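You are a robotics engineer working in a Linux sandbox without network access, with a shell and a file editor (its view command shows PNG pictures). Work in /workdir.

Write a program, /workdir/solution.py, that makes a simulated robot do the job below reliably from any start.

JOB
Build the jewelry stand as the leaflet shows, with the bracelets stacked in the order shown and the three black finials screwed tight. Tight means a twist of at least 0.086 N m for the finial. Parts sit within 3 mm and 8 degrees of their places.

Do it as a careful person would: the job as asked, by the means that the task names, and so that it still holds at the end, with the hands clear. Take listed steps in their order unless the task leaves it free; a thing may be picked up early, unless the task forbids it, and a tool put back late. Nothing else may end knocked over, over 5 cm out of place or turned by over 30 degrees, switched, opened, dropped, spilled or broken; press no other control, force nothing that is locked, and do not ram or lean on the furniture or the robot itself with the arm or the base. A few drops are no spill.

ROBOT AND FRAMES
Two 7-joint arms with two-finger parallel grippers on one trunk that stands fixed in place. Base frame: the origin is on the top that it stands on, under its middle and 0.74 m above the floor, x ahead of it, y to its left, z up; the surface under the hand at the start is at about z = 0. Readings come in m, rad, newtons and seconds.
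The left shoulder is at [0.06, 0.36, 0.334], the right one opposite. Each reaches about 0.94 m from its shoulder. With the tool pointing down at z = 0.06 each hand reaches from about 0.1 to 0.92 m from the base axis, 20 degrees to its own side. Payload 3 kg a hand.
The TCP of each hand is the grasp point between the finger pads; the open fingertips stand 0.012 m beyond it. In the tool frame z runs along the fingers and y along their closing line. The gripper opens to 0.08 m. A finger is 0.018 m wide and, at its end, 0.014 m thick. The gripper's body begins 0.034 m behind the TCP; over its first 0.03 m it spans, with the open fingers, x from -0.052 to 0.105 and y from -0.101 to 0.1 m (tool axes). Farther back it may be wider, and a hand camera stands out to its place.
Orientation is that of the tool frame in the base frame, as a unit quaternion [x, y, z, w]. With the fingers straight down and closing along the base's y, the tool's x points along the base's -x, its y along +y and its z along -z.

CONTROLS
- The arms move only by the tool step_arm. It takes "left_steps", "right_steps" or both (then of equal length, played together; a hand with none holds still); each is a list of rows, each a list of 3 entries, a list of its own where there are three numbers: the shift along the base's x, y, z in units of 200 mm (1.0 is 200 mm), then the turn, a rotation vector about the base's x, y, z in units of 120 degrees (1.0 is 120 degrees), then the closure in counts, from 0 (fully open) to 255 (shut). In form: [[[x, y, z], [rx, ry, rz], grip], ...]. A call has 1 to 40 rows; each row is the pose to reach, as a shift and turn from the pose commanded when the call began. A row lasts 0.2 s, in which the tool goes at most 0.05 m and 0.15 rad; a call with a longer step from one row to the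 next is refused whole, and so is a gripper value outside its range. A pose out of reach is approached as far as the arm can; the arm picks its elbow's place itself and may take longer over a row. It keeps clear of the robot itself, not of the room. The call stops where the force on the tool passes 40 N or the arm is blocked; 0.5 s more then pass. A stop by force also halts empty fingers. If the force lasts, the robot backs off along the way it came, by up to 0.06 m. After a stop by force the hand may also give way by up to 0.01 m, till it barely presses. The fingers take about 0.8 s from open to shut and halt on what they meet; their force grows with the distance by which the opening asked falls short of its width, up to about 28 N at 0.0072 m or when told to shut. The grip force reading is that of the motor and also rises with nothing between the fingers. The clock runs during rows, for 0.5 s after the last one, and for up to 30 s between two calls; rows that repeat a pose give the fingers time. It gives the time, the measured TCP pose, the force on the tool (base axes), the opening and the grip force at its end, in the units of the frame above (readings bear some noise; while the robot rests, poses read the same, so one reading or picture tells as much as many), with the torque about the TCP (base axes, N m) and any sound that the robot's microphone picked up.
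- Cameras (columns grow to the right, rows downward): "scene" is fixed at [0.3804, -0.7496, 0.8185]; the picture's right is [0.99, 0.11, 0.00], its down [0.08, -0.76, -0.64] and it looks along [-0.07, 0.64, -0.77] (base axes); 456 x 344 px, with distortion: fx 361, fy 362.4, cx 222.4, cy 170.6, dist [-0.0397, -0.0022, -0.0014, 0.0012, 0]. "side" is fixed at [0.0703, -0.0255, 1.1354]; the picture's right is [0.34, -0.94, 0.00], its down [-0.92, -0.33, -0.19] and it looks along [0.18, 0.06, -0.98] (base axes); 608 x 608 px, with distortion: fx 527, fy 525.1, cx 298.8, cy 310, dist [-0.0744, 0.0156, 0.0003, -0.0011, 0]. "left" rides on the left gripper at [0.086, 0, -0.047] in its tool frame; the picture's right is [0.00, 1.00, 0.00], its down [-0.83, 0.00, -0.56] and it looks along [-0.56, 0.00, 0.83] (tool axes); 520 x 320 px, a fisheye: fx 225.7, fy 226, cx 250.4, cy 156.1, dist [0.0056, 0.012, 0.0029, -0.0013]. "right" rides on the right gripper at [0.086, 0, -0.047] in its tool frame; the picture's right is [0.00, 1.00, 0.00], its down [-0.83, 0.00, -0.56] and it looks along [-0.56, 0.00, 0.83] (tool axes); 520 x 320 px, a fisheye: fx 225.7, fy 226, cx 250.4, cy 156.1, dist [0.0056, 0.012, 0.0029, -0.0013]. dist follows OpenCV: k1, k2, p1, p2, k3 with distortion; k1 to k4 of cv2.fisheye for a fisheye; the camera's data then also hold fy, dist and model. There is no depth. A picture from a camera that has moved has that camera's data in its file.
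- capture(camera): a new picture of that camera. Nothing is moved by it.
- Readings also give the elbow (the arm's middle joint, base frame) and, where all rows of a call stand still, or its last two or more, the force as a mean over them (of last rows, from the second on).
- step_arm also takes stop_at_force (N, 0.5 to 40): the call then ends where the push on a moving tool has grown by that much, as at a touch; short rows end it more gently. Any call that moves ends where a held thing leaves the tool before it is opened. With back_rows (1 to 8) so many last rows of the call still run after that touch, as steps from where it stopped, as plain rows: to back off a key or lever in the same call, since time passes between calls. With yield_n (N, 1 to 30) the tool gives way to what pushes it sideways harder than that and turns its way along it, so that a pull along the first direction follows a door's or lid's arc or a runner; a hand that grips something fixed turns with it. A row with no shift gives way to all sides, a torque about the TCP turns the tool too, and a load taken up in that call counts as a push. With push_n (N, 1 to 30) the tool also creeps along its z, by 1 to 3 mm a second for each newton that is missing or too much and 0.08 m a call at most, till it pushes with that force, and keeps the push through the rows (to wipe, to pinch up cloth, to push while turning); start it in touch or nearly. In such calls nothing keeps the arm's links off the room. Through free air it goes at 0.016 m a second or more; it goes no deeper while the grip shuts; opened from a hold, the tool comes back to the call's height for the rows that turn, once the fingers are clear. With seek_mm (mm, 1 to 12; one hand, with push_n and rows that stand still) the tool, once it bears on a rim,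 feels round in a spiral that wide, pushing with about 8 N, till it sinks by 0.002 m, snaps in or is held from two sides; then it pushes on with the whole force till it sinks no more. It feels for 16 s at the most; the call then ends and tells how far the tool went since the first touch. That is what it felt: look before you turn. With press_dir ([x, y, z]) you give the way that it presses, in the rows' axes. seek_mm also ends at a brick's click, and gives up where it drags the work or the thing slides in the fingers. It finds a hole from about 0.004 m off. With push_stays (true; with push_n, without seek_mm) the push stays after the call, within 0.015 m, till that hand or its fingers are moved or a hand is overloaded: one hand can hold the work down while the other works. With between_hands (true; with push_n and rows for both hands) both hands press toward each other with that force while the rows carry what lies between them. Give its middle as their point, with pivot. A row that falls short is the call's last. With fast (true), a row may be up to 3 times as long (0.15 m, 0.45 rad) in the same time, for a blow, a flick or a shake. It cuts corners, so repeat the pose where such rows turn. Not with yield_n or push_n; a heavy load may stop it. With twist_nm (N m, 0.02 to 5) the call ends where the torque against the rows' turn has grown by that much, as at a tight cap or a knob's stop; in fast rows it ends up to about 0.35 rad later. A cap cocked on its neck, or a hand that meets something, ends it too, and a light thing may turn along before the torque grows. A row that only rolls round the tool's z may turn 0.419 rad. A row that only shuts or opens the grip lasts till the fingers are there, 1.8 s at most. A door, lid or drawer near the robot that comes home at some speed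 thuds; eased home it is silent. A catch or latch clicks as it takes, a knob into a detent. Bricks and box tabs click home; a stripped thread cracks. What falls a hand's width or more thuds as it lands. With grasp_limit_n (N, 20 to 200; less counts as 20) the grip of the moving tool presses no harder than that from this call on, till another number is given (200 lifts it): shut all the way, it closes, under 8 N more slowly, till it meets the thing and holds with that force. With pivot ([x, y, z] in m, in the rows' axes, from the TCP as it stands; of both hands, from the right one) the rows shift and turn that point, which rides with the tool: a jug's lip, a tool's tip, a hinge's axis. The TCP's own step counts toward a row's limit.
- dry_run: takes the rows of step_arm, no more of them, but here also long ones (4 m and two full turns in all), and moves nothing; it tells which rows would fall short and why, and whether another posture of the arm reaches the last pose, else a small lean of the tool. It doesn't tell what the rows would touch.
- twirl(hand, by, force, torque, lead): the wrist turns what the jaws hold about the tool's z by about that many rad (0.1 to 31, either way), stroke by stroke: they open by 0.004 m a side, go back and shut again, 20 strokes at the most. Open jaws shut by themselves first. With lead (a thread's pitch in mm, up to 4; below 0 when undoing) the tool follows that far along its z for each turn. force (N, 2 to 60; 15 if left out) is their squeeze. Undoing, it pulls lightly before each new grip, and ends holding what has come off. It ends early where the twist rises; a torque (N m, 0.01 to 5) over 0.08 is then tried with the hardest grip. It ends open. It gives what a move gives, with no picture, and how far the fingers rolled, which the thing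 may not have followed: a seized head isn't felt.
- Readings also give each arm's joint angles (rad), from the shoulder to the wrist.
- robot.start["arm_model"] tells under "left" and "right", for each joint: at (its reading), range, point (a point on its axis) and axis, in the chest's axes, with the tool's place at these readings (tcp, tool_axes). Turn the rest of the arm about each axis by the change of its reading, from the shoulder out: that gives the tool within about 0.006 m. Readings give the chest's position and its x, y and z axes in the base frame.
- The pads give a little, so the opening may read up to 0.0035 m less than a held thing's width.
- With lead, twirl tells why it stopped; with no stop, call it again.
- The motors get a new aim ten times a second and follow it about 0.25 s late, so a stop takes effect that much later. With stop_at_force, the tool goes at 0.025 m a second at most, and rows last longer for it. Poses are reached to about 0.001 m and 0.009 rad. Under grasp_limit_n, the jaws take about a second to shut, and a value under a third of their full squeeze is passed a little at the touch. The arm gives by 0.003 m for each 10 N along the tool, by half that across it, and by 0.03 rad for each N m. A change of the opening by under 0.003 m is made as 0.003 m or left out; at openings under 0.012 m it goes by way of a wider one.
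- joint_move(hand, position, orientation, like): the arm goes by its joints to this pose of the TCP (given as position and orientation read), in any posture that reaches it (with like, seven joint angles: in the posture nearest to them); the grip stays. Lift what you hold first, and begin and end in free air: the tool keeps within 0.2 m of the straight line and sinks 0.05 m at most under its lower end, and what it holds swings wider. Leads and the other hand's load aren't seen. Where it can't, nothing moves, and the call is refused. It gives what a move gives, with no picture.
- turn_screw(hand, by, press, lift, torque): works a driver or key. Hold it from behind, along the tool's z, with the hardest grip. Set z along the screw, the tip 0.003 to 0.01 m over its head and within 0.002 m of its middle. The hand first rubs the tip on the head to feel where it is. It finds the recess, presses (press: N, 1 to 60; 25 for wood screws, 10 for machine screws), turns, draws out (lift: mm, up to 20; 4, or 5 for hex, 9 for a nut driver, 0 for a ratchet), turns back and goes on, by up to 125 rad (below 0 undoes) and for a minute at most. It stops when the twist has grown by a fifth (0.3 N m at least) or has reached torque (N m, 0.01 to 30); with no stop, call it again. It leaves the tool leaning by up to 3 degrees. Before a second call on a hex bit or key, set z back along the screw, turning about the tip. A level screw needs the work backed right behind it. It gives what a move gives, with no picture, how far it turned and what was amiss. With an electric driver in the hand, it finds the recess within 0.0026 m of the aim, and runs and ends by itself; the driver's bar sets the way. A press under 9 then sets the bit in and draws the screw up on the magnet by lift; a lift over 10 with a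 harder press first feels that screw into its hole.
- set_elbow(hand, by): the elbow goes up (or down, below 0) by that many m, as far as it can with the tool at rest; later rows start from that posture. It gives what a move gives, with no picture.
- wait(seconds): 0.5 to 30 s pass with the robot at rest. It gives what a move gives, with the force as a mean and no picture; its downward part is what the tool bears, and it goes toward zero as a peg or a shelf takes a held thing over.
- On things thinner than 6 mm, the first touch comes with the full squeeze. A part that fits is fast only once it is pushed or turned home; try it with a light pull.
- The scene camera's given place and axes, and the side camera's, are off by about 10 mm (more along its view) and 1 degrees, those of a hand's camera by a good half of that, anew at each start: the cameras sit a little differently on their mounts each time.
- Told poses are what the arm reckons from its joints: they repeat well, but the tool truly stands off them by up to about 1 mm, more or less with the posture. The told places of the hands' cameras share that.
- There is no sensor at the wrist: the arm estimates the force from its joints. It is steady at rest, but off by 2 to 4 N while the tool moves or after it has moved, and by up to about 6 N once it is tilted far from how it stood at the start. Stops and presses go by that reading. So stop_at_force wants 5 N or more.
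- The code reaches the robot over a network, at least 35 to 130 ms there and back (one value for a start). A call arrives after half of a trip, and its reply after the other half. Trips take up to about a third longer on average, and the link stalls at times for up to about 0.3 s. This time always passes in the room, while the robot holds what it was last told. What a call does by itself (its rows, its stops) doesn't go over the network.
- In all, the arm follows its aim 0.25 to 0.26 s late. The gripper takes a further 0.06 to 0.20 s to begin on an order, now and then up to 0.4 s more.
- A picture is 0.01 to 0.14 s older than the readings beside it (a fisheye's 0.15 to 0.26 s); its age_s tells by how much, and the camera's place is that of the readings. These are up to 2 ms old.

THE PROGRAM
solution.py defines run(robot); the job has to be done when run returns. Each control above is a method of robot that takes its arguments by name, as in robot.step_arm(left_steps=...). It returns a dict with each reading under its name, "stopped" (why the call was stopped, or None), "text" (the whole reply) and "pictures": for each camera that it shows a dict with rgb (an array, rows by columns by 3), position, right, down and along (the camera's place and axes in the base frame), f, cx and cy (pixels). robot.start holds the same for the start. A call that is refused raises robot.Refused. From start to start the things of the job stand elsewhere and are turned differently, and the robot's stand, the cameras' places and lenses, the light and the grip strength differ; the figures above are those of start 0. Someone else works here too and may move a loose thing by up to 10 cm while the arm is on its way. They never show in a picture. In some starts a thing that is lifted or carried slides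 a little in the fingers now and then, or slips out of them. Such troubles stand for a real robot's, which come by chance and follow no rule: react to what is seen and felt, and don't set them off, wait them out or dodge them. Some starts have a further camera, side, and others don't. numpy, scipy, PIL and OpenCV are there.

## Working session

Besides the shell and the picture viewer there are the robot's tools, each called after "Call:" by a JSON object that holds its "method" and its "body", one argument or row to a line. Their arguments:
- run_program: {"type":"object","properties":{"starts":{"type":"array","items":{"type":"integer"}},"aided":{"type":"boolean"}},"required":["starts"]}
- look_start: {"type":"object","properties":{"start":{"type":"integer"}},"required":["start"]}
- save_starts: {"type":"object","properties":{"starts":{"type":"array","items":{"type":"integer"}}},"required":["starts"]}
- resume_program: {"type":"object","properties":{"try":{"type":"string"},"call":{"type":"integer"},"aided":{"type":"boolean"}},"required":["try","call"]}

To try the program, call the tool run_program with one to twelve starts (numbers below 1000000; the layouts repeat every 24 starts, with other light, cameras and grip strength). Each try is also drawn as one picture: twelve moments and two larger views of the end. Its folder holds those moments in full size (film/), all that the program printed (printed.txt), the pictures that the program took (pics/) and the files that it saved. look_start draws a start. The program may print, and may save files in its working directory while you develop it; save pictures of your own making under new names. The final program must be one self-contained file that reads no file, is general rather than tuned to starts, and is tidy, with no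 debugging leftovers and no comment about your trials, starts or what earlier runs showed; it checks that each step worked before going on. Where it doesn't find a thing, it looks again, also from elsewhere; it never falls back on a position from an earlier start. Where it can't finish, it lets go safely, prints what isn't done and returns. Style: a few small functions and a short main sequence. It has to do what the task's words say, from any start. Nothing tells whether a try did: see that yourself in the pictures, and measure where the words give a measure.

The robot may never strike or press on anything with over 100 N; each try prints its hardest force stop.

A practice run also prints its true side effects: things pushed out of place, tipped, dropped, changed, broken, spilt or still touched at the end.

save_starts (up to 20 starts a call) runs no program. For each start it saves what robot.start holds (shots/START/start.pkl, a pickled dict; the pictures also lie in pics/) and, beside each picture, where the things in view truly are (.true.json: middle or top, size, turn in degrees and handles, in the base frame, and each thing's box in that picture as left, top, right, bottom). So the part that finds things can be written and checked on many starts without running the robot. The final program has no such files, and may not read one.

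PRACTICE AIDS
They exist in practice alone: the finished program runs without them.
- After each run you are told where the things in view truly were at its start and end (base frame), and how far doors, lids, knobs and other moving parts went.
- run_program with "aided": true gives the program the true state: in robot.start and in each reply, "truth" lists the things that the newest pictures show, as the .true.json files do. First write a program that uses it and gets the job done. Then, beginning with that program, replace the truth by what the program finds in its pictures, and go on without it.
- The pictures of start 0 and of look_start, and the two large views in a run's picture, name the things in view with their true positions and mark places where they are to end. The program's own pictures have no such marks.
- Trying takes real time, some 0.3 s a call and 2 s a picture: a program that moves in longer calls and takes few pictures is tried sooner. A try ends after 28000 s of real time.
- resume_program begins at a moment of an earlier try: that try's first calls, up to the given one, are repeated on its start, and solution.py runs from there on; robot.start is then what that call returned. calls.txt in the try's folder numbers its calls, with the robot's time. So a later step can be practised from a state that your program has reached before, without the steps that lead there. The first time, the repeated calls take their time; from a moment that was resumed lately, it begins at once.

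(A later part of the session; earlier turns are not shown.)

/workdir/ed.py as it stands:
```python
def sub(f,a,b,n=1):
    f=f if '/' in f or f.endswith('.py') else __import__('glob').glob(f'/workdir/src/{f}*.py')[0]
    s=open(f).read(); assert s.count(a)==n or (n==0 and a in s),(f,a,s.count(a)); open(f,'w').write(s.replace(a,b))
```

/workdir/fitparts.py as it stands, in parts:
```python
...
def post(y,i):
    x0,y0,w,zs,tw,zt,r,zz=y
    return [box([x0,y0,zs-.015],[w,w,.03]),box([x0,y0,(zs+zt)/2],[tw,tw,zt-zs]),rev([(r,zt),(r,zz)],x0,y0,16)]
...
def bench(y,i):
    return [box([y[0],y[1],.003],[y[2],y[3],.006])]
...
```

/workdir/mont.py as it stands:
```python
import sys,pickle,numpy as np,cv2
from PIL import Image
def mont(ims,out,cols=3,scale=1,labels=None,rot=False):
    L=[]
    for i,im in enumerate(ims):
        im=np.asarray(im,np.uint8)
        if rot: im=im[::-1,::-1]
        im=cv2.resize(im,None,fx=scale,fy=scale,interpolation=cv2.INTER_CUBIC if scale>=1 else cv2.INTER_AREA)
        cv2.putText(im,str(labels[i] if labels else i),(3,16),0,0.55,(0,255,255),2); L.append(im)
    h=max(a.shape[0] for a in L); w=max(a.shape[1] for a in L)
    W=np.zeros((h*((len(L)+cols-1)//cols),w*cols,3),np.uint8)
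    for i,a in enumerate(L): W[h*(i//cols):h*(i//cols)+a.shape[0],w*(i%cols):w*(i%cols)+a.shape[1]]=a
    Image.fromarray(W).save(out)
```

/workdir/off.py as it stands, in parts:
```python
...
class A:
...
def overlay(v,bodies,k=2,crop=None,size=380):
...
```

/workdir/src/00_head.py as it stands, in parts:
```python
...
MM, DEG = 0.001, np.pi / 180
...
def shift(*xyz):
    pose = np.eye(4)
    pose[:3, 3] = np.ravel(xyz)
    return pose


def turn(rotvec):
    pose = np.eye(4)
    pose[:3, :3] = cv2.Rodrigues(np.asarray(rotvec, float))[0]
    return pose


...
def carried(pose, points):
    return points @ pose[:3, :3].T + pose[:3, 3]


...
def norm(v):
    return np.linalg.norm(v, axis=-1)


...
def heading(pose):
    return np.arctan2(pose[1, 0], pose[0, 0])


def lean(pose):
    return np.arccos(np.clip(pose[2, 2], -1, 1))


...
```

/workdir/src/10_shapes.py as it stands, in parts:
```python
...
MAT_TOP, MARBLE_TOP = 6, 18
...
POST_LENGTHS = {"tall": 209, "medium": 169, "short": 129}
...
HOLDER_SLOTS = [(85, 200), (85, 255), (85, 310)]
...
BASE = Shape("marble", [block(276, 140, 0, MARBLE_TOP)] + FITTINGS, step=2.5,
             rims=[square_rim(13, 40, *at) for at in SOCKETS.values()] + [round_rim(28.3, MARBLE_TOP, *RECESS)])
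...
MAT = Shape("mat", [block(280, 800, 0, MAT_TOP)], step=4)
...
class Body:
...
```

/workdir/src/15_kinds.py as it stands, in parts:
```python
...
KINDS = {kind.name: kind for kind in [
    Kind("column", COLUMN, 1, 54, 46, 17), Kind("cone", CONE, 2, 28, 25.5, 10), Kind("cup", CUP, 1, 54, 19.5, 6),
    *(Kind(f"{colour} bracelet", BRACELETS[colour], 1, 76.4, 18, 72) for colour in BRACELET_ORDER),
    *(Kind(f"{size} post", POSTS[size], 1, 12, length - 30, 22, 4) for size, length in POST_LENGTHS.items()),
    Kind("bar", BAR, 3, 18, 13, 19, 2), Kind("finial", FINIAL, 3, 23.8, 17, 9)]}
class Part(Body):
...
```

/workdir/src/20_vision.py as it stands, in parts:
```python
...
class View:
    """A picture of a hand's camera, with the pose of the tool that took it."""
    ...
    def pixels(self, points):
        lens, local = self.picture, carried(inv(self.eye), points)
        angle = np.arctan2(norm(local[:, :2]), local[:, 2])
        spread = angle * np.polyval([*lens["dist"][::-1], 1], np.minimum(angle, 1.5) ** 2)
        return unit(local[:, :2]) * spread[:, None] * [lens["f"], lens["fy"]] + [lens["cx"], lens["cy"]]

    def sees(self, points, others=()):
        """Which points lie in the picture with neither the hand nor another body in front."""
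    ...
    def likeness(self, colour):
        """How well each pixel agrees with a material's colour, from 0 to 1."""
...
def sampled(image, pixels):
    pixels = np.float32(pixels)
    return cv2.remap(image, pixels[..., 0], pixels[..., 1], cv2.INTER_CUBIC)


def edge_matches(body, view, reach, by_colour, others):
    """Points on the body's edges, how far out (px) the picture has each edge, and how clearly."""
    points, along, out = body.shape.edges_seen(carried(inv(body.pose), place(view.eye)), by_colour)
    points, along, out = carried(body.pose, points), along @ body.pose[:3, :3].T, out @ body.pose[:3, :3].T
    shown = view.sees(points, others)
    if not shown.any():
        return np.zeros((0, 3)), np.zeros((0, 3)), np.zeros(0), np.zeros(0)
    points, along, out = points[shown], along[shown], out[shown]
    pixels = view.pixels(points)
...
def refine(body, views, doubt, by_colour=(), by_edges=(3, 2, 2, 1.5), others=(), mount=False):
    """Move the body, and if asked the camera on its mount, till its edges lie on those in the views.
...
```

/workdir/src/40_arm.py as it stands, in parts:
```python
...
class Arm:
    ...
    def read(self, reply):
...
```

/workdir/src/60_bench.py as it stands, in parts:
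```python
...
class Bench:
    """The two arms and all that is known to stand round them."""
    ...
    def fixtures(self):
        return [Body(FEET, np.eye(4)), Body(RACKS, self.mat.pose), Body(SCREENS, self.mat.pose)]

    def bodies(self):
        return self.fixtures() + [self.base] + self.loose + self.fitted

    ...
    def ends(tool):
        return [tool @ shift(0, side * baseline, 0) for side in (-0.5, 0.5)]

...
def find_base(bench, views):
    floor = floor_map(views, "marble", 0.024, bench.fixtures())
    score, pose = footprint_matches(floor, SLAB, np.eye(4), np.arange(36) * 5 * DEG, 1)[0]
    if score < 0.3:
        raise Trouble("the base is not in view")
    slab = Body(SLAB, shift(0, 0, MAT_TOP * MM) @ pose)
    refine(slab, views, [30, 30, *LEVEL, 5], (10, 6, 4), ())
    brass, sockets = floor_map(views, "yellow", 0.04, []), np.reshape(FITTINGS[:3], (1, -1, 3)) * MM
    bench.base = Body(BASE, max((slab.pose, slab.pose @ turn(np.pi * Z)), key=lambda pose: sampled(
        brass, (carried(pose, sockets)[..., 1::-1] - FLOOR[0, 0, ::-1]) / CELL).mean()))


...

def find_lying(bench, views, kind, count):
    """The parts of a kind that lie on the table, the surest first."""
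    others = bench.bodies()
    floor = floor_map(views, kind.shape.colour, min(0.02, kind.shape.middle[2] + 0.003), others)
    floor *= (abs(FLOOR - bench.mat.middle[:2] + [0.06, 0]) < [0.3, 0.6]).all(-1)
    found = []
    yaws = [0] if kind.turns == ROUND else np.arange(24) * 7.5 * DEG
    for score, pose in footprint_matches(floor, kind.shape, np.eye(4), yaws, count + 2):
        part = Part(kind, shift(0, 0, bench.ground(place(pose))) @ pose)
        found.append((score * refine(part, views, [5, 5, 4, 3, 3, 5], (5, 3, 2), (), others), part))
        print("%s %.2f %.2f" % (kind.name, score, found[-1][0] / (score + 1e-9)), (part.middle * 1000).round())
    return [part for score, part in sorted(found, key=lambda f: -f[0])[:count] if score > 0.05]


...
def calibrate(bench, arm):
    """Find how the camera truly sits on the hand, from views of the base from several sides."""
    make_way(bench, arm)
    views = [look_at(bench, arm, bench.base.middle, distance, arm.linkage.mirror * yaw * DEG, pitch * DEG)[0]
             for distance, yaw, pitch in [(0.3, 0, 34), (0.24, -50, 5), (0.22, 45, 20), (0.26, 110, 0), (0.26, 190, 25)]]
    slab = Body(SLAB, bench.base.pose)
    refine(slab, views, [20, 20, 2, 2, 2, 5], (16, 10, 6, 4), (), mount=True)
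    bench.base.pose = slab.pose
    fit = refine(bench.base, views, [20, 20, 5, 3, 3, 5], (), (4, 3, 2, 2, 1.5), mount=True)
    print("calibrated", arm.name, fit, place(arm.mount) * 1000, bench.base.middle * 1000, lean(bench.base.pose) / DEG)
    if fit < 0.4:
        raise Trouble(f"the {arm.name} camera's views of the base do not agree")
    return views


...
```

Call:
{"method": "run_program", "body": {
  "starts": [0,1,2,13,15,10],
  "aided": true
}}

```text
start 0: the program ran to its end; ended at 146 s after 95 calls; force stops 0; side effects: none; picture: runs/007_start0/film.png
truly, at the start (base frame, m): marble base middle [0.346, -0.05, 0.026], turned -90.0 degrees; bracelet column middle [0.404, -0.26, 0.042], turned -34.0 degrees; resin bracelet middle [0.218, -0.394, 0.014], turned 129.0 degrees; resin bracelet middle [0.198, -0.276, 0.012], turned 176.0 degrees; resin bracelet middle [0.479, -0.406, 0.014], turned -68.0 degrees; ring cone middle [0.399, 0.16, 0.035], turned -177.0 degrees; ring cone middle [0.447, -0.054, 0.035], turned 84.0 degrees; earring cup middle [0.464, -0.125, 0.015], turned -90.0 degrees; tall brass post middle [0.441, 0.205, 0.111], turned -90.0 degrees; necklace bar middle [0.306, 0.36, 0.01], turned 42.0 degrees; medium brass post middle [0.441, 0.26, 0.091], turned -90.0 degrees; necklace bar middle [0.384, 0.299, 0.015], turned -84.0 degrees; short brass post middle [0.441, 0.15, 0.071], turned -90.0 degrees; necklace bar middle [0.197, -0.013, 0.013], turned 62.0 degrees; finial middle [0.213, 0.393, 0.012], turned 94.0 degrees; finial middle [0.209, 0.218, 0.016], turned -105.0 degrees
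truly, at the end (base frame, m): marble base middle [0.346, -0.05, 0.026], turned -90.0 degrees; bracelet column middle [0.404, -0.26, 0.042], turned -34.0 degrees; resin bracelet middle [0.218, -0.394, 0.014], turned 129.0 degrees; resin bracelet middle [0.198, -0.276, 0.012], turned 176.0 degrees; resin bracelet middle [0.479, -0.406, 0.014], turned -68.0 degrees; ring cone middle [0.399, 0.16, 0.035], turned -177.0 degrees; ring cone middle [0.447, -0.054, 0.035], turned 84.0 degrees; earring cup middle [0.464, -0.125, 0.015], turned -90.0 degrees; tall brass post middle [0.441, 0.205, 0.111], turned -90.0 degrees; necklace bar middle [0.306, 0.36, 0.01], turned 42.0 degrees; medium brass post middle [0.441, 0.26, 0.091], turned -90.0 degrees; necklace bar middle [0.384, 0.299, 0.015], turned -84.0 degrees; short brass post middle [0.441, 0.15, 0.071], turned -90.0 degrees; necklace bar middle [0.197, -0.013, 0.013], turned 62.0 degrees; finial middle [0.213, 0.393, 0.012], turned 94.0 degrees; finial middle [0.209, 0.218, 0.016], turned -105.0 degrees

start 1: the program ran to its end; ended at 141 s after 95 calls; force stops 0; side effects: none; picture: runs/007_start1/film.png
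truly, at the start (base frame, m): marble base middle [0.346, -0.05, 0.026], turned -90.0 degrees; bracelet column middle [0.46, -0.202, 0.042], turned 9.0 degrees; resin bracelet middle [0.211, -0.428, 0.012], turned -135.0 degrees; resin bracelet middle [0.237, -0.282, 0.014], turned -153.0 degrees; resin bracelet middle [0.357, -0.411, 0.014], turned -35.0 degrees; ring cone middle [0.479, 0.069, 0.035], turned -19.0 degrees; ring cone middle [0.374, -0.254, 0.035], turned 10.0 degrees; earring cup middle [0.464, -0.125, 0.015], turned -90.0 degrees; tall brass post middle [0.441, 0.205, 0.111], turned -90.0 degrees; necklace bar middle [0.466, 0.353, 0.015], turned -100.0 degrees; medium brass post middle [0.441, 0.26, 0.091], turned -90.0 degrees; necklace bar middle [0.187, 0.342, 0.009], turned 81.0 degrees; short brass post middle [0.441, 0.15, 0.071], turned -90.0 degrees; necklace bar middle [0.198, 0.007, 0.012], turned -108.0 degrees; finial middle [0.257, 0.198, 0.018], turned 93.0 degrees; finial middle [0.332, 0.395, 0.012], turned 177.0 degrees
truly, at the end (base frame, m): marble base middle [0.346, -0.05, 0.026], turned -90.0 degrees; bracelet column middle [0.46, -0.202, 0.042], turned 9.0 degrees; resin bracelet middle [0.211, -0.428, 0.012], turned -135.0 degrees; resin bracelet middle [0.237, -0.282, 0.014], turned -153.0 degrees; resin bracelet middle [0.357, -0.411, 0.014], turned -35.0 degrees; ring cone middle [0.479, 0.069, 0.035], turned -19.0 degrees; ring cone middle [0.374, -0.254, 0.035], turned 10.0 degrees; earring cup middle [0.464, -0.125, 0.015], turned -90.0 degrees; tall brass post middle [0.441, 0.205, 0.111], turned -90.0 degrees; necklace bar middle [0.466, 0.353, 0.015], turned -100.0 degrees; medium brass post middle [0.441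, 0.26, 0.091], turned -90.0 degrees; necklace bar middle [0.187, 0.342, 0.009], turned 81.0 degrees; short brass post middle [0.441, 0.15, 0.071], turned -90.0 degrees; necklace bar middle [0.198, 0.007, 0.012], turned -108.0 degrees; finial middle [0.257, 0.198, 0.018], turned 93.0 degrees; finial middle [0.332, 0.395, 0.012], turned 177.0 degrees

start 2: the program ran to its end; ended at 136 s after 93 calls; force stops 0; side effects: none; picture: runs/007_start2/film.png
truly, at the start (base frame, m): marble base middle [0.346, -0.05, 0.026], turned -90.0 degrees; bracelet column middle [0.456, -0.27, 0.042], turned -21.0 degrees; resin bracelet middle [0.275, -0.397, 0.014], turned -32.0 degrees; resin bracelet middle [0.286, -0.265, 0.014], turned -90.0 degrees; resin bracelet middle [0.457, -0.392, 0.014], turned -136.0 degrees; ring cone middle [0.401, 0.15, 0.035], turned -129.0 degrees; ring cone middle [0.485, 0.088, 0.035], turned 102.0 degrees; earring cup middle [0.464, -0.125, 0.015], turned -90.0 degrees; tall brass post middle [0.441, 0.205, 0.111], turned -90.0 degrees; necklace bar middle [0.469, 0.31, 0.015], turned 167.0 degrees; medium brass post middle [0.441, 0.26, 0.091], turned -90.0 degrees; necklace bar middle [0.239, 0.368, 0.01], turned 45.0 degrees; short brass post middle [0.441, 0.15, 0.071], turned -90.0 degrees; necklace bar middle [0.356, 0.19, 0.023], turned -90.0 degrees; finial middle [0.21, 0.149, 0.016], turned -3.0 degrees; finial middle [0.249, 0.099, 0.018], turned 96.0 degrees
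truly, at the end (base frame, m): marble base middle [0.346, -0.05, 0.026], turned -90.0 degrees; bracelet column middle [0.456, -0.27, 0.042], turned -21.0 degrees; resin bracelet middle [0.275, -0.397, 0.014], turned -32.0 degrees; resin bracelet middle [0.286, -0.265, 0.014], turned -90.0 degrees; resin bracelet middle [0.457, -0.392, 0.014], turned -136.0 degrees; ring cone middle [0.401, 0.15, 0.035], turned -129.0 degrees; ring cone middle [0.485, 0.088, 0.035], turned 102.0 degrees; earring cup middle [0.464, -0.125, 0.015], turned -90.0 degrees; tall brass post middle [0.441, 0.205, 0.111], turned -90.0 degrees; necklace bar middle [0.469, 0.31, 0.015], turned 167.0 degrees; medium brass post middle [0.441, 0.26, 0.091], turned -90.0 degrees; necklace bar middle [0.239, 0.368, 0.01], turned 45.0 degrees; short brass post middle [0.441, 0.15, 0.071], turned -90.0 degrees; necklace bar middle [0.356, 0.19, 0.023], turned -90.0 degrees; finial middle [0.21, 0.149, 0.016], turned -3.0 degrees; finial middle [0.249, 0.099, 0.018], turned 96.0 degrees

start 13: the program ran to its end; ended at 133 s after 91 calls; force stops 0; side effects: none; picture: runs/007_start13/film.png
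truly, at the start (base frame, m): marble base middle [0.346, 0.05, 0.026], turned -90.0 degrees; bracelet column middle [0.467, -0.128, 0.042], turned -109.0 degrees; resin bracelet middle [0.126, -0.152, 0.008], turned -31.0 degrees; resin bracelet middle [0.25, -0.304, 0.014], turned -105.0 degrees; resin bracelet middle [0.455, -0.346, 0.014], turned -79.0 degrees; ring cone middle [0.48, 0.17, 0.035], turned -17.0 degrees; ring cone middle [0.458, 0.041, 0.035], turned 127.0 degrees; earring cup middle [0.464, -0.025, 0.015], turned -90.0 degrees; tall brass post middle [0.441, 0.305, 0.111], turned -90.0 degrees; necklace bar middle [0.235, 0.316, 0.019], turned -58.0 degrees; medium brass post middle [0.441, 0.36, 0.091], turned -90.0 degrees; necklace bar middle [0.306, 0.29, 0.023], turned -90.0 degrees; short brass post middle [0.441, 0.25, 0.071], turned -90.0 degrees; necklace bar middle [0.379, 0.317, 0.022], turned 130.0 degrees; finial middle [0.398, 0.483, 0.012], turned -86.0 degrees; finial middle [0.317, 0.447, 0.018], turned -126.0 degrees
truly, at the end (base frame, m): marble base middle [0.346, 0.05, 0.026], turned -90.0 degrees; bracelet column middle [0.467, -0.128, 0.042], turned -109.0 degrees; resin bracelet middle [0.126, -0.152, 0.008], turned -31.0 degrees; resin bracelet middle [0.25, -0.304, 0.014], turned -105.0 degrees; resin bracelet middle [0.455, -0.346, 0.014], turned -79.0 degrees; ring cone middle [0.48, 0.17, 0.035], turned -17.0 degrees; ring cone middle [0.458, 0.041, 0.035], turned 127.0 degrees; earring cup middle [0.464, -0.025, 0.015], turned -90.0 degrees; tall brass post middle [0.441, 0.305, 0.111], turned -90.0 degrees; necklace bar middle [0.235, 0.316, 0.019], turned -58.0 degrees; medium brass post middle [0.441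, 0.36, 0.091], turned -90.0 degrees; necklace bar middle [0.306, 0.29, 0.023], turned -90.0 degrees; short brass post middle [0.441, 0.25, 0.071], turned -90.0 degrees; necklace bar middle [0.379, 0.317, 0.022], turned 130.0 degrees; finial middle [0.398, 0.483, 0.012], turned -86.0 degrees; finial middle [0.317, 0.447, 0.018], turned -126.0 degrees

start 15: the program ran to its end; ended at 133 s after 93 calls; force stops 0; side effects: none; picture: runs/007_start15/film.png
truly, at the start (base frame, m): marble base middle [0.346, -0.05, 0.026], turned -90.0 degrees; bracelet column middle [0.417, -0.271, 0.042], turned 58.0 degrees; resin bracelet middle [0.219, -0.409, 0.014], turned 121.0 degrees; resin bracelet middle [0.236, -0.273, 0.014], turned 10.0 degrees; resin bracelet middle [0.343, -0.362, 0.014], turned 89.0 degrees; ring cone middle [0.455, 0.057, 0.035], turned 100.0 degrees; ring cone middle [0.447, 0.005, 0.035], turned -108.0 degrees; earring cup middle [0.464, -0.125, 0.015], turned -90.0 degrees; tall brass post middle [0.441, 0.205, 0.111], turned -90.0 degrees; necklace bar middle [0.217, 0.222, 0.018], turned -150.0 degrees; medium brass post middle [0.441, 0.26, 0.091], turned -90.0 degrees; necklace bar middle [0.235, 0.007, 0.015], turned 85.0 degrees; short brass post middle [0.441, 0.15, 0.071], turned -90.0 degrees; necklace bar middle [0.326, 0.19, 0.023], turned -120.0 degrees; finial middle [0.238, 0.397, 0.012], turned 34.0 degrees; finial middle [0.435, 0.365, 0.012], turned -5.0 degrees
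truly, at the end (base frame, m): marble base middle [0.346, -0.05, 0.026], turned -90.0 degrees; bracelet column middle [0.417, -0.271, 0.042], turned 58.0 degrees; resin bracelet middle [0.219, -0.409, 0.014], turned 121.0 degrees; resin bracelet middle [0.236, -0.273, 0.014], turned 10.0 degrees; resin bracelet middle [0.343, -0.362, 0.014], turned 89.0 degrees; ring cone middle [0.455, 0.057, 0.035], turned 100.0 degrees; ring cone middle [0.447, 0.005, 0.035], turned -108.0 degrees; earring cup middle [0.464, -0.125, 0.015], turned -90.0 degrees; tall brass post middle [0.441, 0.205, 0.111], turned -90.0 degrees; necklace bar middle [0.217, 0.222, 0.018], turned -150.0 degrees; medium brass post middle [0.441, 0.26, 0.091], turned -90.0 degrees; necklace bar middle [0.235, 0.007, 0.015], turned 85.0 degrees; short brass post middle [0.441, 0.15, 0.071], turned -90.0 degrees; necklace bar middle [0.326, 0.19, 0.023], turned -120.0 degrees; finial middle [0.238, 0.397, 0.012], turned 34.0 degrees; finial middle [0.435, 0.365, 0.012], turned -5.0 degrees

start 10: the program ran to its end; ended at 133 s after 89 calls; force stops 0; side effects: none; picture: runs/007_start10/film.png
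truly, at the start (base frame, m): marble base middle [0.243, -0.031, 0.026], turned 0.0 degrees; bracelet column middle [0.414, -0.319, 0.042], turned -96.0 degrees; resin bracelet middle [0.229, -0.454, 0.014], turned -90.0 degrees; resin bracelet middle [0.23, -0.339, 0.014], turned -90.0 degrees; resin bracelet middle [0.368, -0.511, 0.014], turned -136.0 degrees; ring cone middle [0.432, -0.05, 0.035], turned -176.0 degrees; ring cone middle [0.393, -0.133, 0.035], turned 78.0 degrees; earring cup middle [0.377, -0.233, 0.015], turned 18.0 degrees; tall brass post middle [0.386, 0.131, 0.111], turned -90.0 degrees; necklace bar middle [0.304, 0.274, 0.015], turned 87.0 degrees; medium brass post middle [0.386, 0.186, 0.091], turned -90.0 degrees; necklace bar middle [0.234, 0.32, 0.012], turned 67.0 degrees; short brass post middle [0.386, 0.076, 0.071], turned -90.0 degrees; necklace bar middle [0.347, 0.138, 0.015], turned -84.0 degrees; finial middle [0.372, 0.255, 0.018], turned 169.0 degrees; finial middle [0.188, 0.099, 0.018], turned 150.0 degrees
truly, at the end (base frame, m): marble base middle [0.243, -0.031, 0.026], turned 0.0 degrees; bracelet column middle [0.414, -0.319, 0.042], turned -96.0 degrees; resin bracelet middle [0.229, -0.454, 0.014], turned -90.0 degrees; resin bracelet middle [0.23, -0.339, 0.014], turned -90.0 degrees; resin bracelet middle [0.368, -0.511, 0.014], turned -136.0 degrees; ring cone middle [0.432, -0.05, 0.035], turned -176.0 degrees; ring cone middle [0.393, -0.133, 0.035], turned 78.0 degrees; earring cup middle [0.377, -0.233, 0.015], turned 18.0 degrees; tall brass post middle [0.386, 0.131, 0.111], turned -90.0 degrees; necklace bar middle [0.304, 0.274, 0.015], turned 87.0 degrees; medium brass post middle [0.386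, 0.186, 0.091], turned -90.0 degrees; necklace bar middle [0.234, 0.32, 0.012], turned 67.0 degrees; short brass post middle [0.386, 0.076, 0.071], turned -90.0 degrees; necklace bar middle [0.347, 0.138, 0.015], turned -84.0 degrees; finial middle [0.372, 0.255, 0.018], turned 169.0 degrees; finial middle [0.188, 0.099, 0.018], turned 150.0 degrees
```

```bash
cd /workdir; cat > p.sh <<'E'
#!/bin/bash
# p.sh RUN [grep-pattern]
for f in runs/$1*/printed.txt; do echo "== $(basename $(dirname $f))"; grep -v '^ *$' $f | grep -E "${2:-.}" | cut -c1-${3:-200}; done
E
chmod +x p.sh; ./p.sh 007_start15; ./p.sh 007 'calibrated|real'
```

```text
== 007_start15
calibrated left 0.846701864564841 [ 78.18   3.18 -36.45] [346.14 -49.82  26.25] 0.04682870201864409
calibrated right 0.839331674395914 [ 87.8   -5.04 -47.16] [345.99 -50.25  25.01] 0.030848349559117565
[[0.52 0.53 0.61]
 [0.51 0.53 0.62]
 [0.59 0.5  0.53]]
column 0.63 0.37 [ 421. -274.   36.]
column 0.39 0.14 [ 430. -298.   38.]
column 0.08 0.03 [ 449. -335.   40.]
cone 0.80 0.55 [447.   6.  35.]
cone 0.78 0.55 [455.  59.  34.]
cone 0.17 0.10 [563. 130.  35.]
cone 0.13 0.56 [ 410. -267.   34.]
cup 0.83 0.61 [ 466. -125.   14.]
cup 0.31 0.17 [ 228. -287.   13.]
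cup 0.30 0.12 [191. 208.   4.]
red bracelet 0.68 0.45 [ 220. -410.   15.]
red bracelet 0.10 0.10 [ 176. -462.   10.]
red bracelet 0.10 0.10 [ 221. -477.   11.]
yellow bracelet 0.79 0.64 [ 237. -274.   16.]
yellow bracelet 0.20 0.11 [179. 234.   7.]
yellow bracelet 0.17 0.08 [205.  38.  12.]
teal bracelet 0.60 0.52 [ 345. -362.   15.]
teal bracelet 0.10 0.08 [ 353. -428.   14.]
teal bracelet 0.09 0.06 [ 399. -399.   17.]
bar 0.76 0.61 [235.   7.  15.]
bar 0.75 0.57 [216. 221.  16.]
bar 0.65 0.57 [325. 191.  22.]
bar 0.32 0.13 [ 208. -297.   16.]
bar 0.31 0.13 [ 247. -245.   17.]
finial 0.72 0.52 [433. 366.  11.]
finial 0.58 0.50 [234. 402.   8.]
finial 0.51 0.34 [489. 307.  17.]
finial 0.28 0.45 [ 404. -267.   17.]
finial 0.19 0.54 [ 406. -281.   17.]
bar 10 [234.6    6.78  15.15] 296.42566749103895 [ 0.88  0.06  0.09  2.62 -0.05  0.64 -0.1 ]
bar 11 [215.89 221.02  16.3 ] 288.41554728010175 [ 0.96 -0.04 -0.2   2.77 -0.33  0.95 -0.23]
bar 12 [324.67 190.56  22.23] 356.9960575892779 [ 0.48 -0.25 -0.12  2.96  0.05  0.6   0.27]
finial 13 [432.83 366.44  10.82] 0.7692213995616726 [-0.07  0.51 -0.05  2.01 -0.05  1.4  -0.08]
finial 14 [233.71 401.88   7.76] 343.87047098344823 [-0.14 -0.08 -0.08  2.86 -0.34  0.91 -0.2 ]
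finial 15 [488.63 307.16  16.86] 22.73309887470006 [-0.09  0.36 -0.01  2.17  0.18  1.18  0.18]
real 144 s cpu 30 s views 28
== 007_start0
calibrated left 0.8354010911184786 [ 92.01   3.18 -52.37] [345.88 -49.78  25.63] 0.050234876329741836
calibrated right 0.8319307980036373 [ 76.42  -1.47 -34.76] [346.16 -49.92  25.18] 0.1396883690519532
real 157 s cpu 32 s views 28
== 007_start1
calibrated left 0.5184258261531617 [ 91.7   -7.58 -58.69] [345.45 -49.94  26.42] 0.16662484690398535
calibrated right 0.5122167319886978 [ 90.64  -1.2  -44.88] [345.29 -50.02  26.26] 0.16747230321427922
real 157 s cpu 33 s views 28
== 007_start10
calibrated left 0.8122197722020147 [ 87.52  -2.52 -56.01] [242.46 -30.7   26.01] 0.05900676270251736
calibrated right 0.7954925913591913 [ 88.15  -3.08 -48.47] [242.27 -31.52  25.42] 0.22530470449793152
real 154 s cpu 33 s views 26
== 007_start13
calibrated left 0.8355703000588309 [ 83.94  -1.44 -48.77] [346.05  49.69  25.1 ] 0.02289655669837529
calibrated right 0.8582111020526012 [ 81.39  -1.84 -45.54] [345.9   49.93  25.82] 0.05488648750377048
real 143 s cpu 32 s views 28
== 007_start15
calibrated left 0.846701864564841 [ 78.18   3.18 -36.45] [346.14 -49.82  26.25] 0.04682870201864409
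calibrated right 0.839331674395914 [ 87.8   -5.04 -47.16] [345.99 -50.25  25.01] 0.030848349559117565
real 144 s cpu 30 s views 28
== 007_start2
calibrated left 0.8263813891460344 [ 84.28  -5.55 -52.7 ] [346.05 -49.9   26.08] 0.1068071328334722
calibrated right 0.8121527201696023 [ 86.18  -6.43 -50.48] [345.82 -49.47  24.76] 0.10579959565156795
real 137 s cpu 30 s views 28
```

```bash
cd /workdir && cat >> off.py <<'E'
def load(run):
    LOG=pickle.load(open(glob.glob(f'/workdir/runs/{run}/views.pkl')[0],'rb')); arms={h:A(h) for h in('left','right')}; V=[]
    for e in LOG: arms[e['arm']].mount=e['mount']
    for i,e in enumerate(LOG):
        p=dict(e['picture']); p['rgb']=cv2.imdecode(p['rgb'],1); v=View(arms[e['arm']],p,e['tool'],e['opening']); v.tag=e['tag']; v.truth=e['truth']; v.e=e; v.index=i; V.append(v)
    return V
def benchof(v):
    b=Bench.__new__(Bench); b.loose=[]; b.fitted=[]
    for n,pose,f in v.e['bodies']:
        if n=='mat': b.mat=Body(MAT,pose)
        elif n=='base': b.base=Body(BASE,pose)
        else: (b.fitted if f else b.loose).append(Part(KINDS[n],pose))
    return b
E
python3 -c "
from off import *
L=[]
for r,ix in (('007_start1',(3,8)),('007_start15',(12,13))):
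    V=load(r); b=benchof(V[-1])
    L+=[overlay(V[i],[b.base]+b.loose) for i in ix]
mont(L,'v/a.png',2,.7,rot=True)
"
```

```text
(no output)
```

View /workdir/v/a.png

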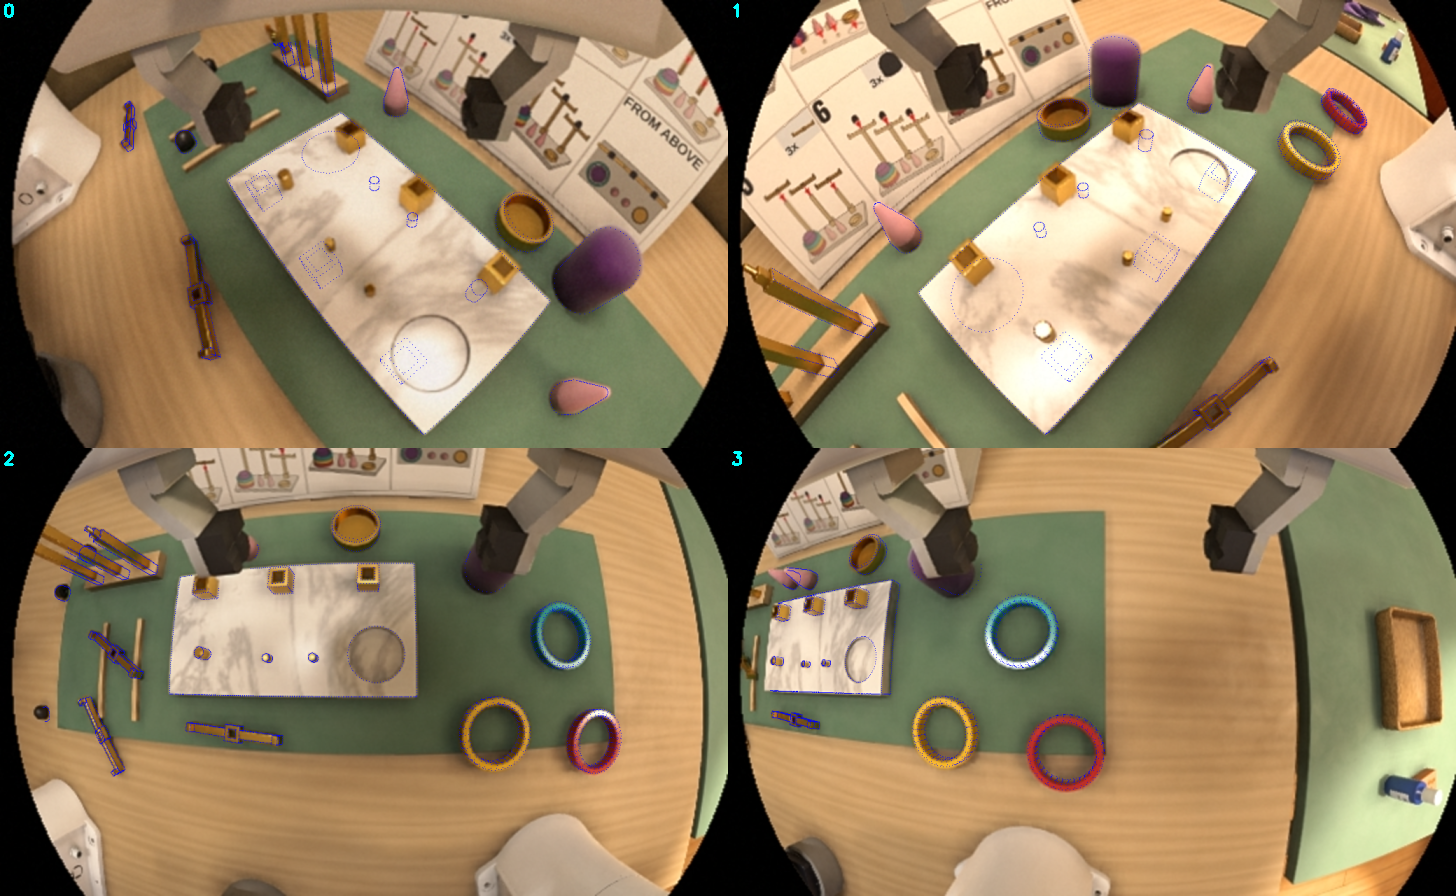

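```bash
cd /workdir && python3 - <<'E'
from ed import sub
s=open('src/60_bench.py').read()
i=s.index('    brass, sockets = '); j=s.index('def find_lying')
s=s[:i]+'''    fit_base(bench, views, slab.pose)


def fit_base(bench, views, pose):
    """Fit the base, whichever way round it stands, to a slab at this pose."""
    ways = [Body(BASE, pose @ turn(angle * Z)) for angle in (0, np.pi)]
    bench.base = max(ways, key=lambda base: refine(base, views, [5, 5, 1, 1, 1, 2]))


def find_standing_posts(bench, views):
    """Tell which post stands in which slot of the holder, by where the brass ends."""
    def fit(post):
        refine(post, views, [2, 2, 0.1, 2, 2, 2], (4, 3), (2, 2), bench.fixtures())
        under, over = (coloured(carried(post.pose, 2 * post.shape.middle + np.outer(heights, MM * Z)), "brass", views)
                       for heights in (range(-45, -10, 3), range(8, 30, 3)))
        return under - over

    posts = [[Part(KINDS[f"{size} post"], bench.mat.pose @ shift(np.r_[slot, MAT_TOP] * MM)) for slot in HOLDER_SLOTS]
             for size in POST_LENGTHS]
    fits = np.array([[fit(post) for post in row] for row in posts])
    print(fits.ravel())
    return [posts[i][j] for i, j in zip(*linear_sum_assignment(-fits)) if fits[i, j] > 0.3]


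'''+s[j:]
s=s.replace('''    bench.base.pose = slab.pose
''','''    fit_base(bench, views, slab.pose)
''')
s+='''def rests(kind):
    """The turns from upright in which a part may have come to rest."""
    if kind.name == "bar":
        return [angle * DEG * X for angle in (0, 30, -30, 90, -90, 180)]
    angles = {"finial": (30, 90), "cone": (100,), "column": (90,)}.get(kind.name, ())
    return [0 * X] + [angle * DEG * turn(k * np.pi / 4 * Z)[:3, 0] for angle, k in product(angles, range(8))]


def settle(part, views, others):
    """Fit a part closely, trying each way in which it may rest. Gives the share of its edges found."""
    fits = []
    for rest in rests(part.kind):
        body = Body(part.shape, shift(part.middle) @ turn(heading(part.pose) * Z) @ turn(rest) @ shift(-part.shape.middle))
        refine(body, views, [10, 10, 6, 2, 2, 6], (12, 7), (), others)
        fits.append((refine(body, views, [5, 5, 5, 12, 12, 8], (4, 3), (2, 2, 1.5), others), body.pose))
    print(np.array([f[0] for f in fits]) * 100)
    fit, part.pose = max(fits, key=lambda f: f[0] - 0.02 * min(1, lean(f[1])))
    return fit


'''
open('src/60_bench.py','w').write(s)
sub('20','''def edge_matches(''','''def coloured(points, colour, views, others=()):
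    """How well the points agree with a colour in the views that see them."""
    values = np.concatenate([sampled(view.likeness(colour), view.pixels(points)[None])[0][view.sees(points, others)]
                             for view in views])
    return values.sum() / max(1, len(values))


def edge_matches(''')
E
cat > t2.py <<'E'
from off import *
import io,contextlib
L=[];lab=[]
for s in (0,1,2,10,13,15):
    V=load(f'007_start{s}'); b=benchof(V[-1]); S=[v for v in V if v.tag in('cal','survey')]
    fit_base(b,S,b.base.pose); np.set_printoptions(precision=2); posts=find_standing_posts(b,S); np.set_printoptions(precision=0); b.loose[:3]=posts
    for tag in dict.fromkeys(v.tag for v in V if ' ' in v.tag):
        W=[v for v in V if v.tag==tag]; p=b.loose[int(tag.split()[1])]; t=time.time()
        with contextlib.redirect_stdout(io.StringIO()) as o: f=settle(p,W,b.bodies())
        T=min(W[0].truth,key=lambda t:norm(t['centre']-p.middle)); e=(p.middle-T['centre'])*1000
        print(len(L)//2,tag,'%.2f lean %.0f'%(f,lean(p.pose)/DEG),('truth',T['tilt'],e.round(1).tolist()) if norm(e)<20 else p.middle*1000,o.getvalue().strip().replace('.',''))
        L+=[overlay(v,[p],6,p,150) for v in W]
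mont(L,'v/a.png',12,1,[i//2 for i in range(len(L))])
E
python3 t2.py
```

```text
[ 0.    1.    0.    0.31  1.    0.94  0.76 -0.09  0.1 ]
0 bar 10 0.77 lean 8 ('truth', 7, [0.2, -0.4, -1.0]) [75 75 77 66 60 77]
1 bar 11 0.68 lean 88 ('truth', 90, [-0.5, 0.9, 0.3]) [55 48 41 68 58 59]
2 bar 12 0.84 lean 1 ('truth', 0, [-0.8, 0.3, 0.0]) [84 52 72 71 49 74]
3 finial 13 0.80 lean 28 ('truth', 28, [0.4, 0.0, -0.4]) [64 60 58 62 65 77 78 80 77 51 58 55 66 50 50 53 58]
4 finial 14 0.96 lean 1 [440. 327.  18.] [96 70 76 74 73 76 71 77 80 56 56 63 65 53 49 65 54]
5 finial 15 0.93 lean 0 ('truth', 0, [-0.6, 0.2, -0.2]) [93 76 70 70 72 71 41 90 71 57 55 66 51 48 47 55 53]
[ 0.    1.    0.    0.16  1.    1.    0.96 -0.02  0.  ]
6 bar 10 0.71 lean 7 ('truth', 9, [-0.3, 0.2, 2.0]) [71 44 52 55 52 69]
7 bar 11 0.73 lean 171 ('truth', 6, [1.4, -1.0, -7.2]) [70 60 67 49 49 73]
8 bar 12 0.63 lean 172 ('truth', 90, [3.8, -0.1, -1.3]) [56 52 40 57 61 63]
9 finial 13 0.94 lean 1 ('truth', 0, [-0.4, 0.7, 0.1]) [94 64 78 72 73 79 68 66 66 56 57 57 48 47 49 59 54]
10 finial 14 0.78 lean 3 [341. 349.  19.] [78 61 64 72 65 75 76 68 38 49 46 46 48 40 52 58 59]
11 finial 15 0.84 lean 5 ('truth', 0, [-0.5, -0.3, 1.1]) [84 64 64 75 74 76 74 73 63 55 61 47 38 53 45 58 48]
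[ 0.    0.    0.    0.47  1.    1.    0.57 -0.02  0.  ]
12 bar 10 0.00 lean 0 ('truth', 0, [-1.0, 1.4, 0.5]) [0 0 0 0 0 0]
13 bar 11 0.71 lean 4 ('truth', 0, [1.0, 0.9, 2.0]) [71 54 65 50 70 64]
14 bar 12 0.94 lean 29 ('truth', 30, [0.2, 0.2, 1.1]) [70 44 67 71 74 69 55 94 84 53 68 65 69 63 32 42 46]
15 finial 13 0.90 lean 3 ('truth', 0, [0.6, -0.0, -1.4]) [90 62 54 51 57 51 60 65 49 57 48 55 47 61 38 65 39]
16 finial 14 0.00 lean 0 [338. 392.   9.] [0 0 0 0 0 0 0 0 0 0 0 0 0 0 0 0 0]Traceback (most recent call last):
  File "/workdir/t2.py", line 8, in <module>
    W=[v for v in V if v.tag==tag]; p=b.loose[int(tag.split()[1])]; t=time.time()
                                      ~~~~~~~^^^^^^^^^^^^^^^^^^^^^
IndexError: list index out of range
```

View /workdir/v/a.png

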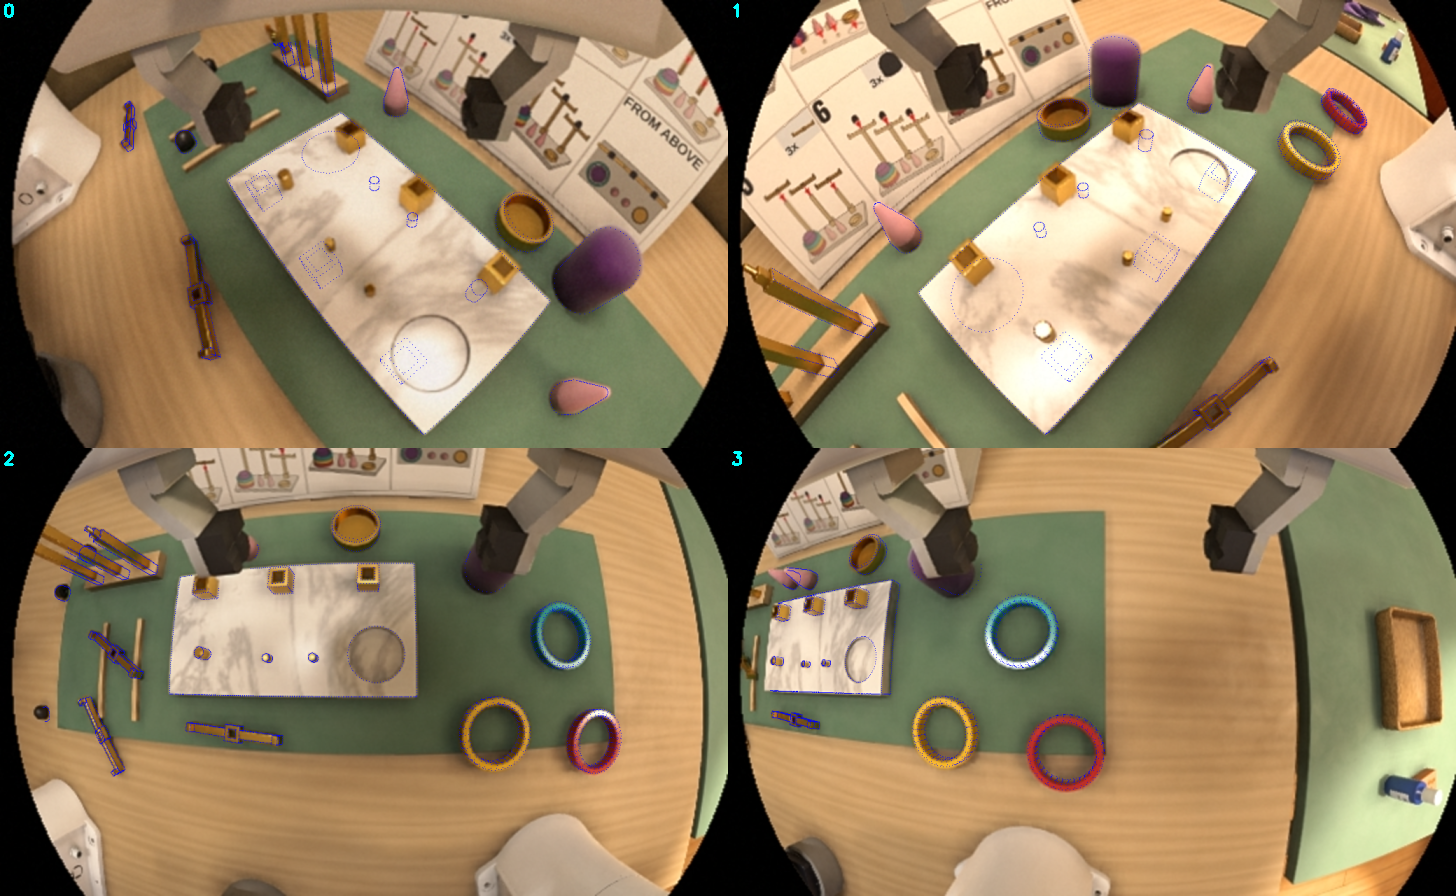

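```bash
cd /workdir && cat > t2.py <<'E'
from off import *
import io,contextlib
L=[];lab=[]
for s in (0,1,2,10,13,15):
    V=load(f'007_start{s}'); b=benchof(V[-1]); S=[v for v in V if v.tag in('cal','survey')]
    fit_base(b,S,b.base.pose); refine(b.base,S[:5],[20, 20, 5, 3, 3, 5], (), (4, 3, 2, 2, 1.5), mount=True); np.set_printoptions(precision=0)
    b.loose[:3]=[Part(KINDS[n+' post'],b.mat.pose@shift(np.r_[sl,6]*MM)) for n,sl in zip(('short','tall','medium'),HOLDER_SLOTS)]
    for tag in dict.fromkeys(v.tag for v in V if sys.argv[1] in v.tag):
        W=[v for v in V if v.tag==tag]; p=b.loose[int(tag.split()[1])]; t=time.time()
        with contextlib.redirect_stdout(io.StringIO()) as o: f=settle(p,W,b.bodies())
        T=min(W[0].truth,key=lambda t:norm(t['centre']-p.middle)); e=(p.middle-T['centre'])*1000
        print(len(L)//2,'%.2f lean %.0f'%(f,lean(p.pose)/DEG),(T['tilt'],e.round(1).tolist()) if norm(e)<20 else p.middle*1000,o.getvalue().strip().replace('.',''))
        L+=[overlay(v,[p] if len(sys.argv)>2 else [],4,p,260 if 'bar' in tag else 130) for v in W]
mont(L,'v/a.png',6 if 'bar' in tag else 12,1,[i//2 for i in range(len(L))])
E
python3 t2.py bar
```

```text
0 0.76 lean 8 (7, [0.2, -0.4, -1.0]) [75 75 76 64 61 77]
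1 0.68 lean 88 (90, [-0.5, 0.9, 0.3]) [55 48 42 68 60 59]
2 0.84 lean 1 (0, [-0.8, 0.3, 0.1]) [84 53 72 70 51 74]
3 0.71 lean 7 (9, [-0.3, 0.1, 1.6]) [71 44 51 55 54 68]
4 0.71 lean 6 (6, [0.3, -0.2, 0.5]) [71 58 71 48 49 68]
5 0.61 lean 84 (90, [0.0, -0.7, 1.5]) [57 51 40 58 61 61]
6 0.55 lean 92 (90, [-0.0, -0.6, 1.3]) [47 37 30 55 46 49]
7 0.65 lean 173 (0, [-1.0, 1.7, -7.4]) [63 39 62 49 47 65]
8 0.75 lean 1 (0, [-0.4, 0.1, 0.6]) [75 73 72 59 56 63]
9 0.71 lean 4 (4, [0.5, 0.9, 0.4]) [71 46 67 59 63 68]
10 0.67 lean 4 (0, [0.0, 0.2, -0.4]) [67 53 61 58 46 66]
11 0.73 lean 2 (0, [-0.2, -0.0, 1.3]) [73 73 72 57 54 68]
12 0.72 lean 4 (10, [-0.4, -0.1, -3.1]) [70 66 72 63 57 70]
13 0.65 lean 32 (36, [0.8, -0.0, -2.1]) [53 51 65 44 64 56]
14 0.67 lean 177 (0, [1.1, 0.4, -10.8]) [62 61 42 54 45 67]
15 0.74 lean 3 (0, [0.1, -0.0, -0.5]) [74 74 74 59 57 74]
16 0.68 lean 26 (26, [-1.7, -1.2, -4.8]) [51 55 68 48 58 65]
17 0.58 lean 3 (0, [-1.5, 0.4, 3.4]) [58 52 33 46 45 58]
```

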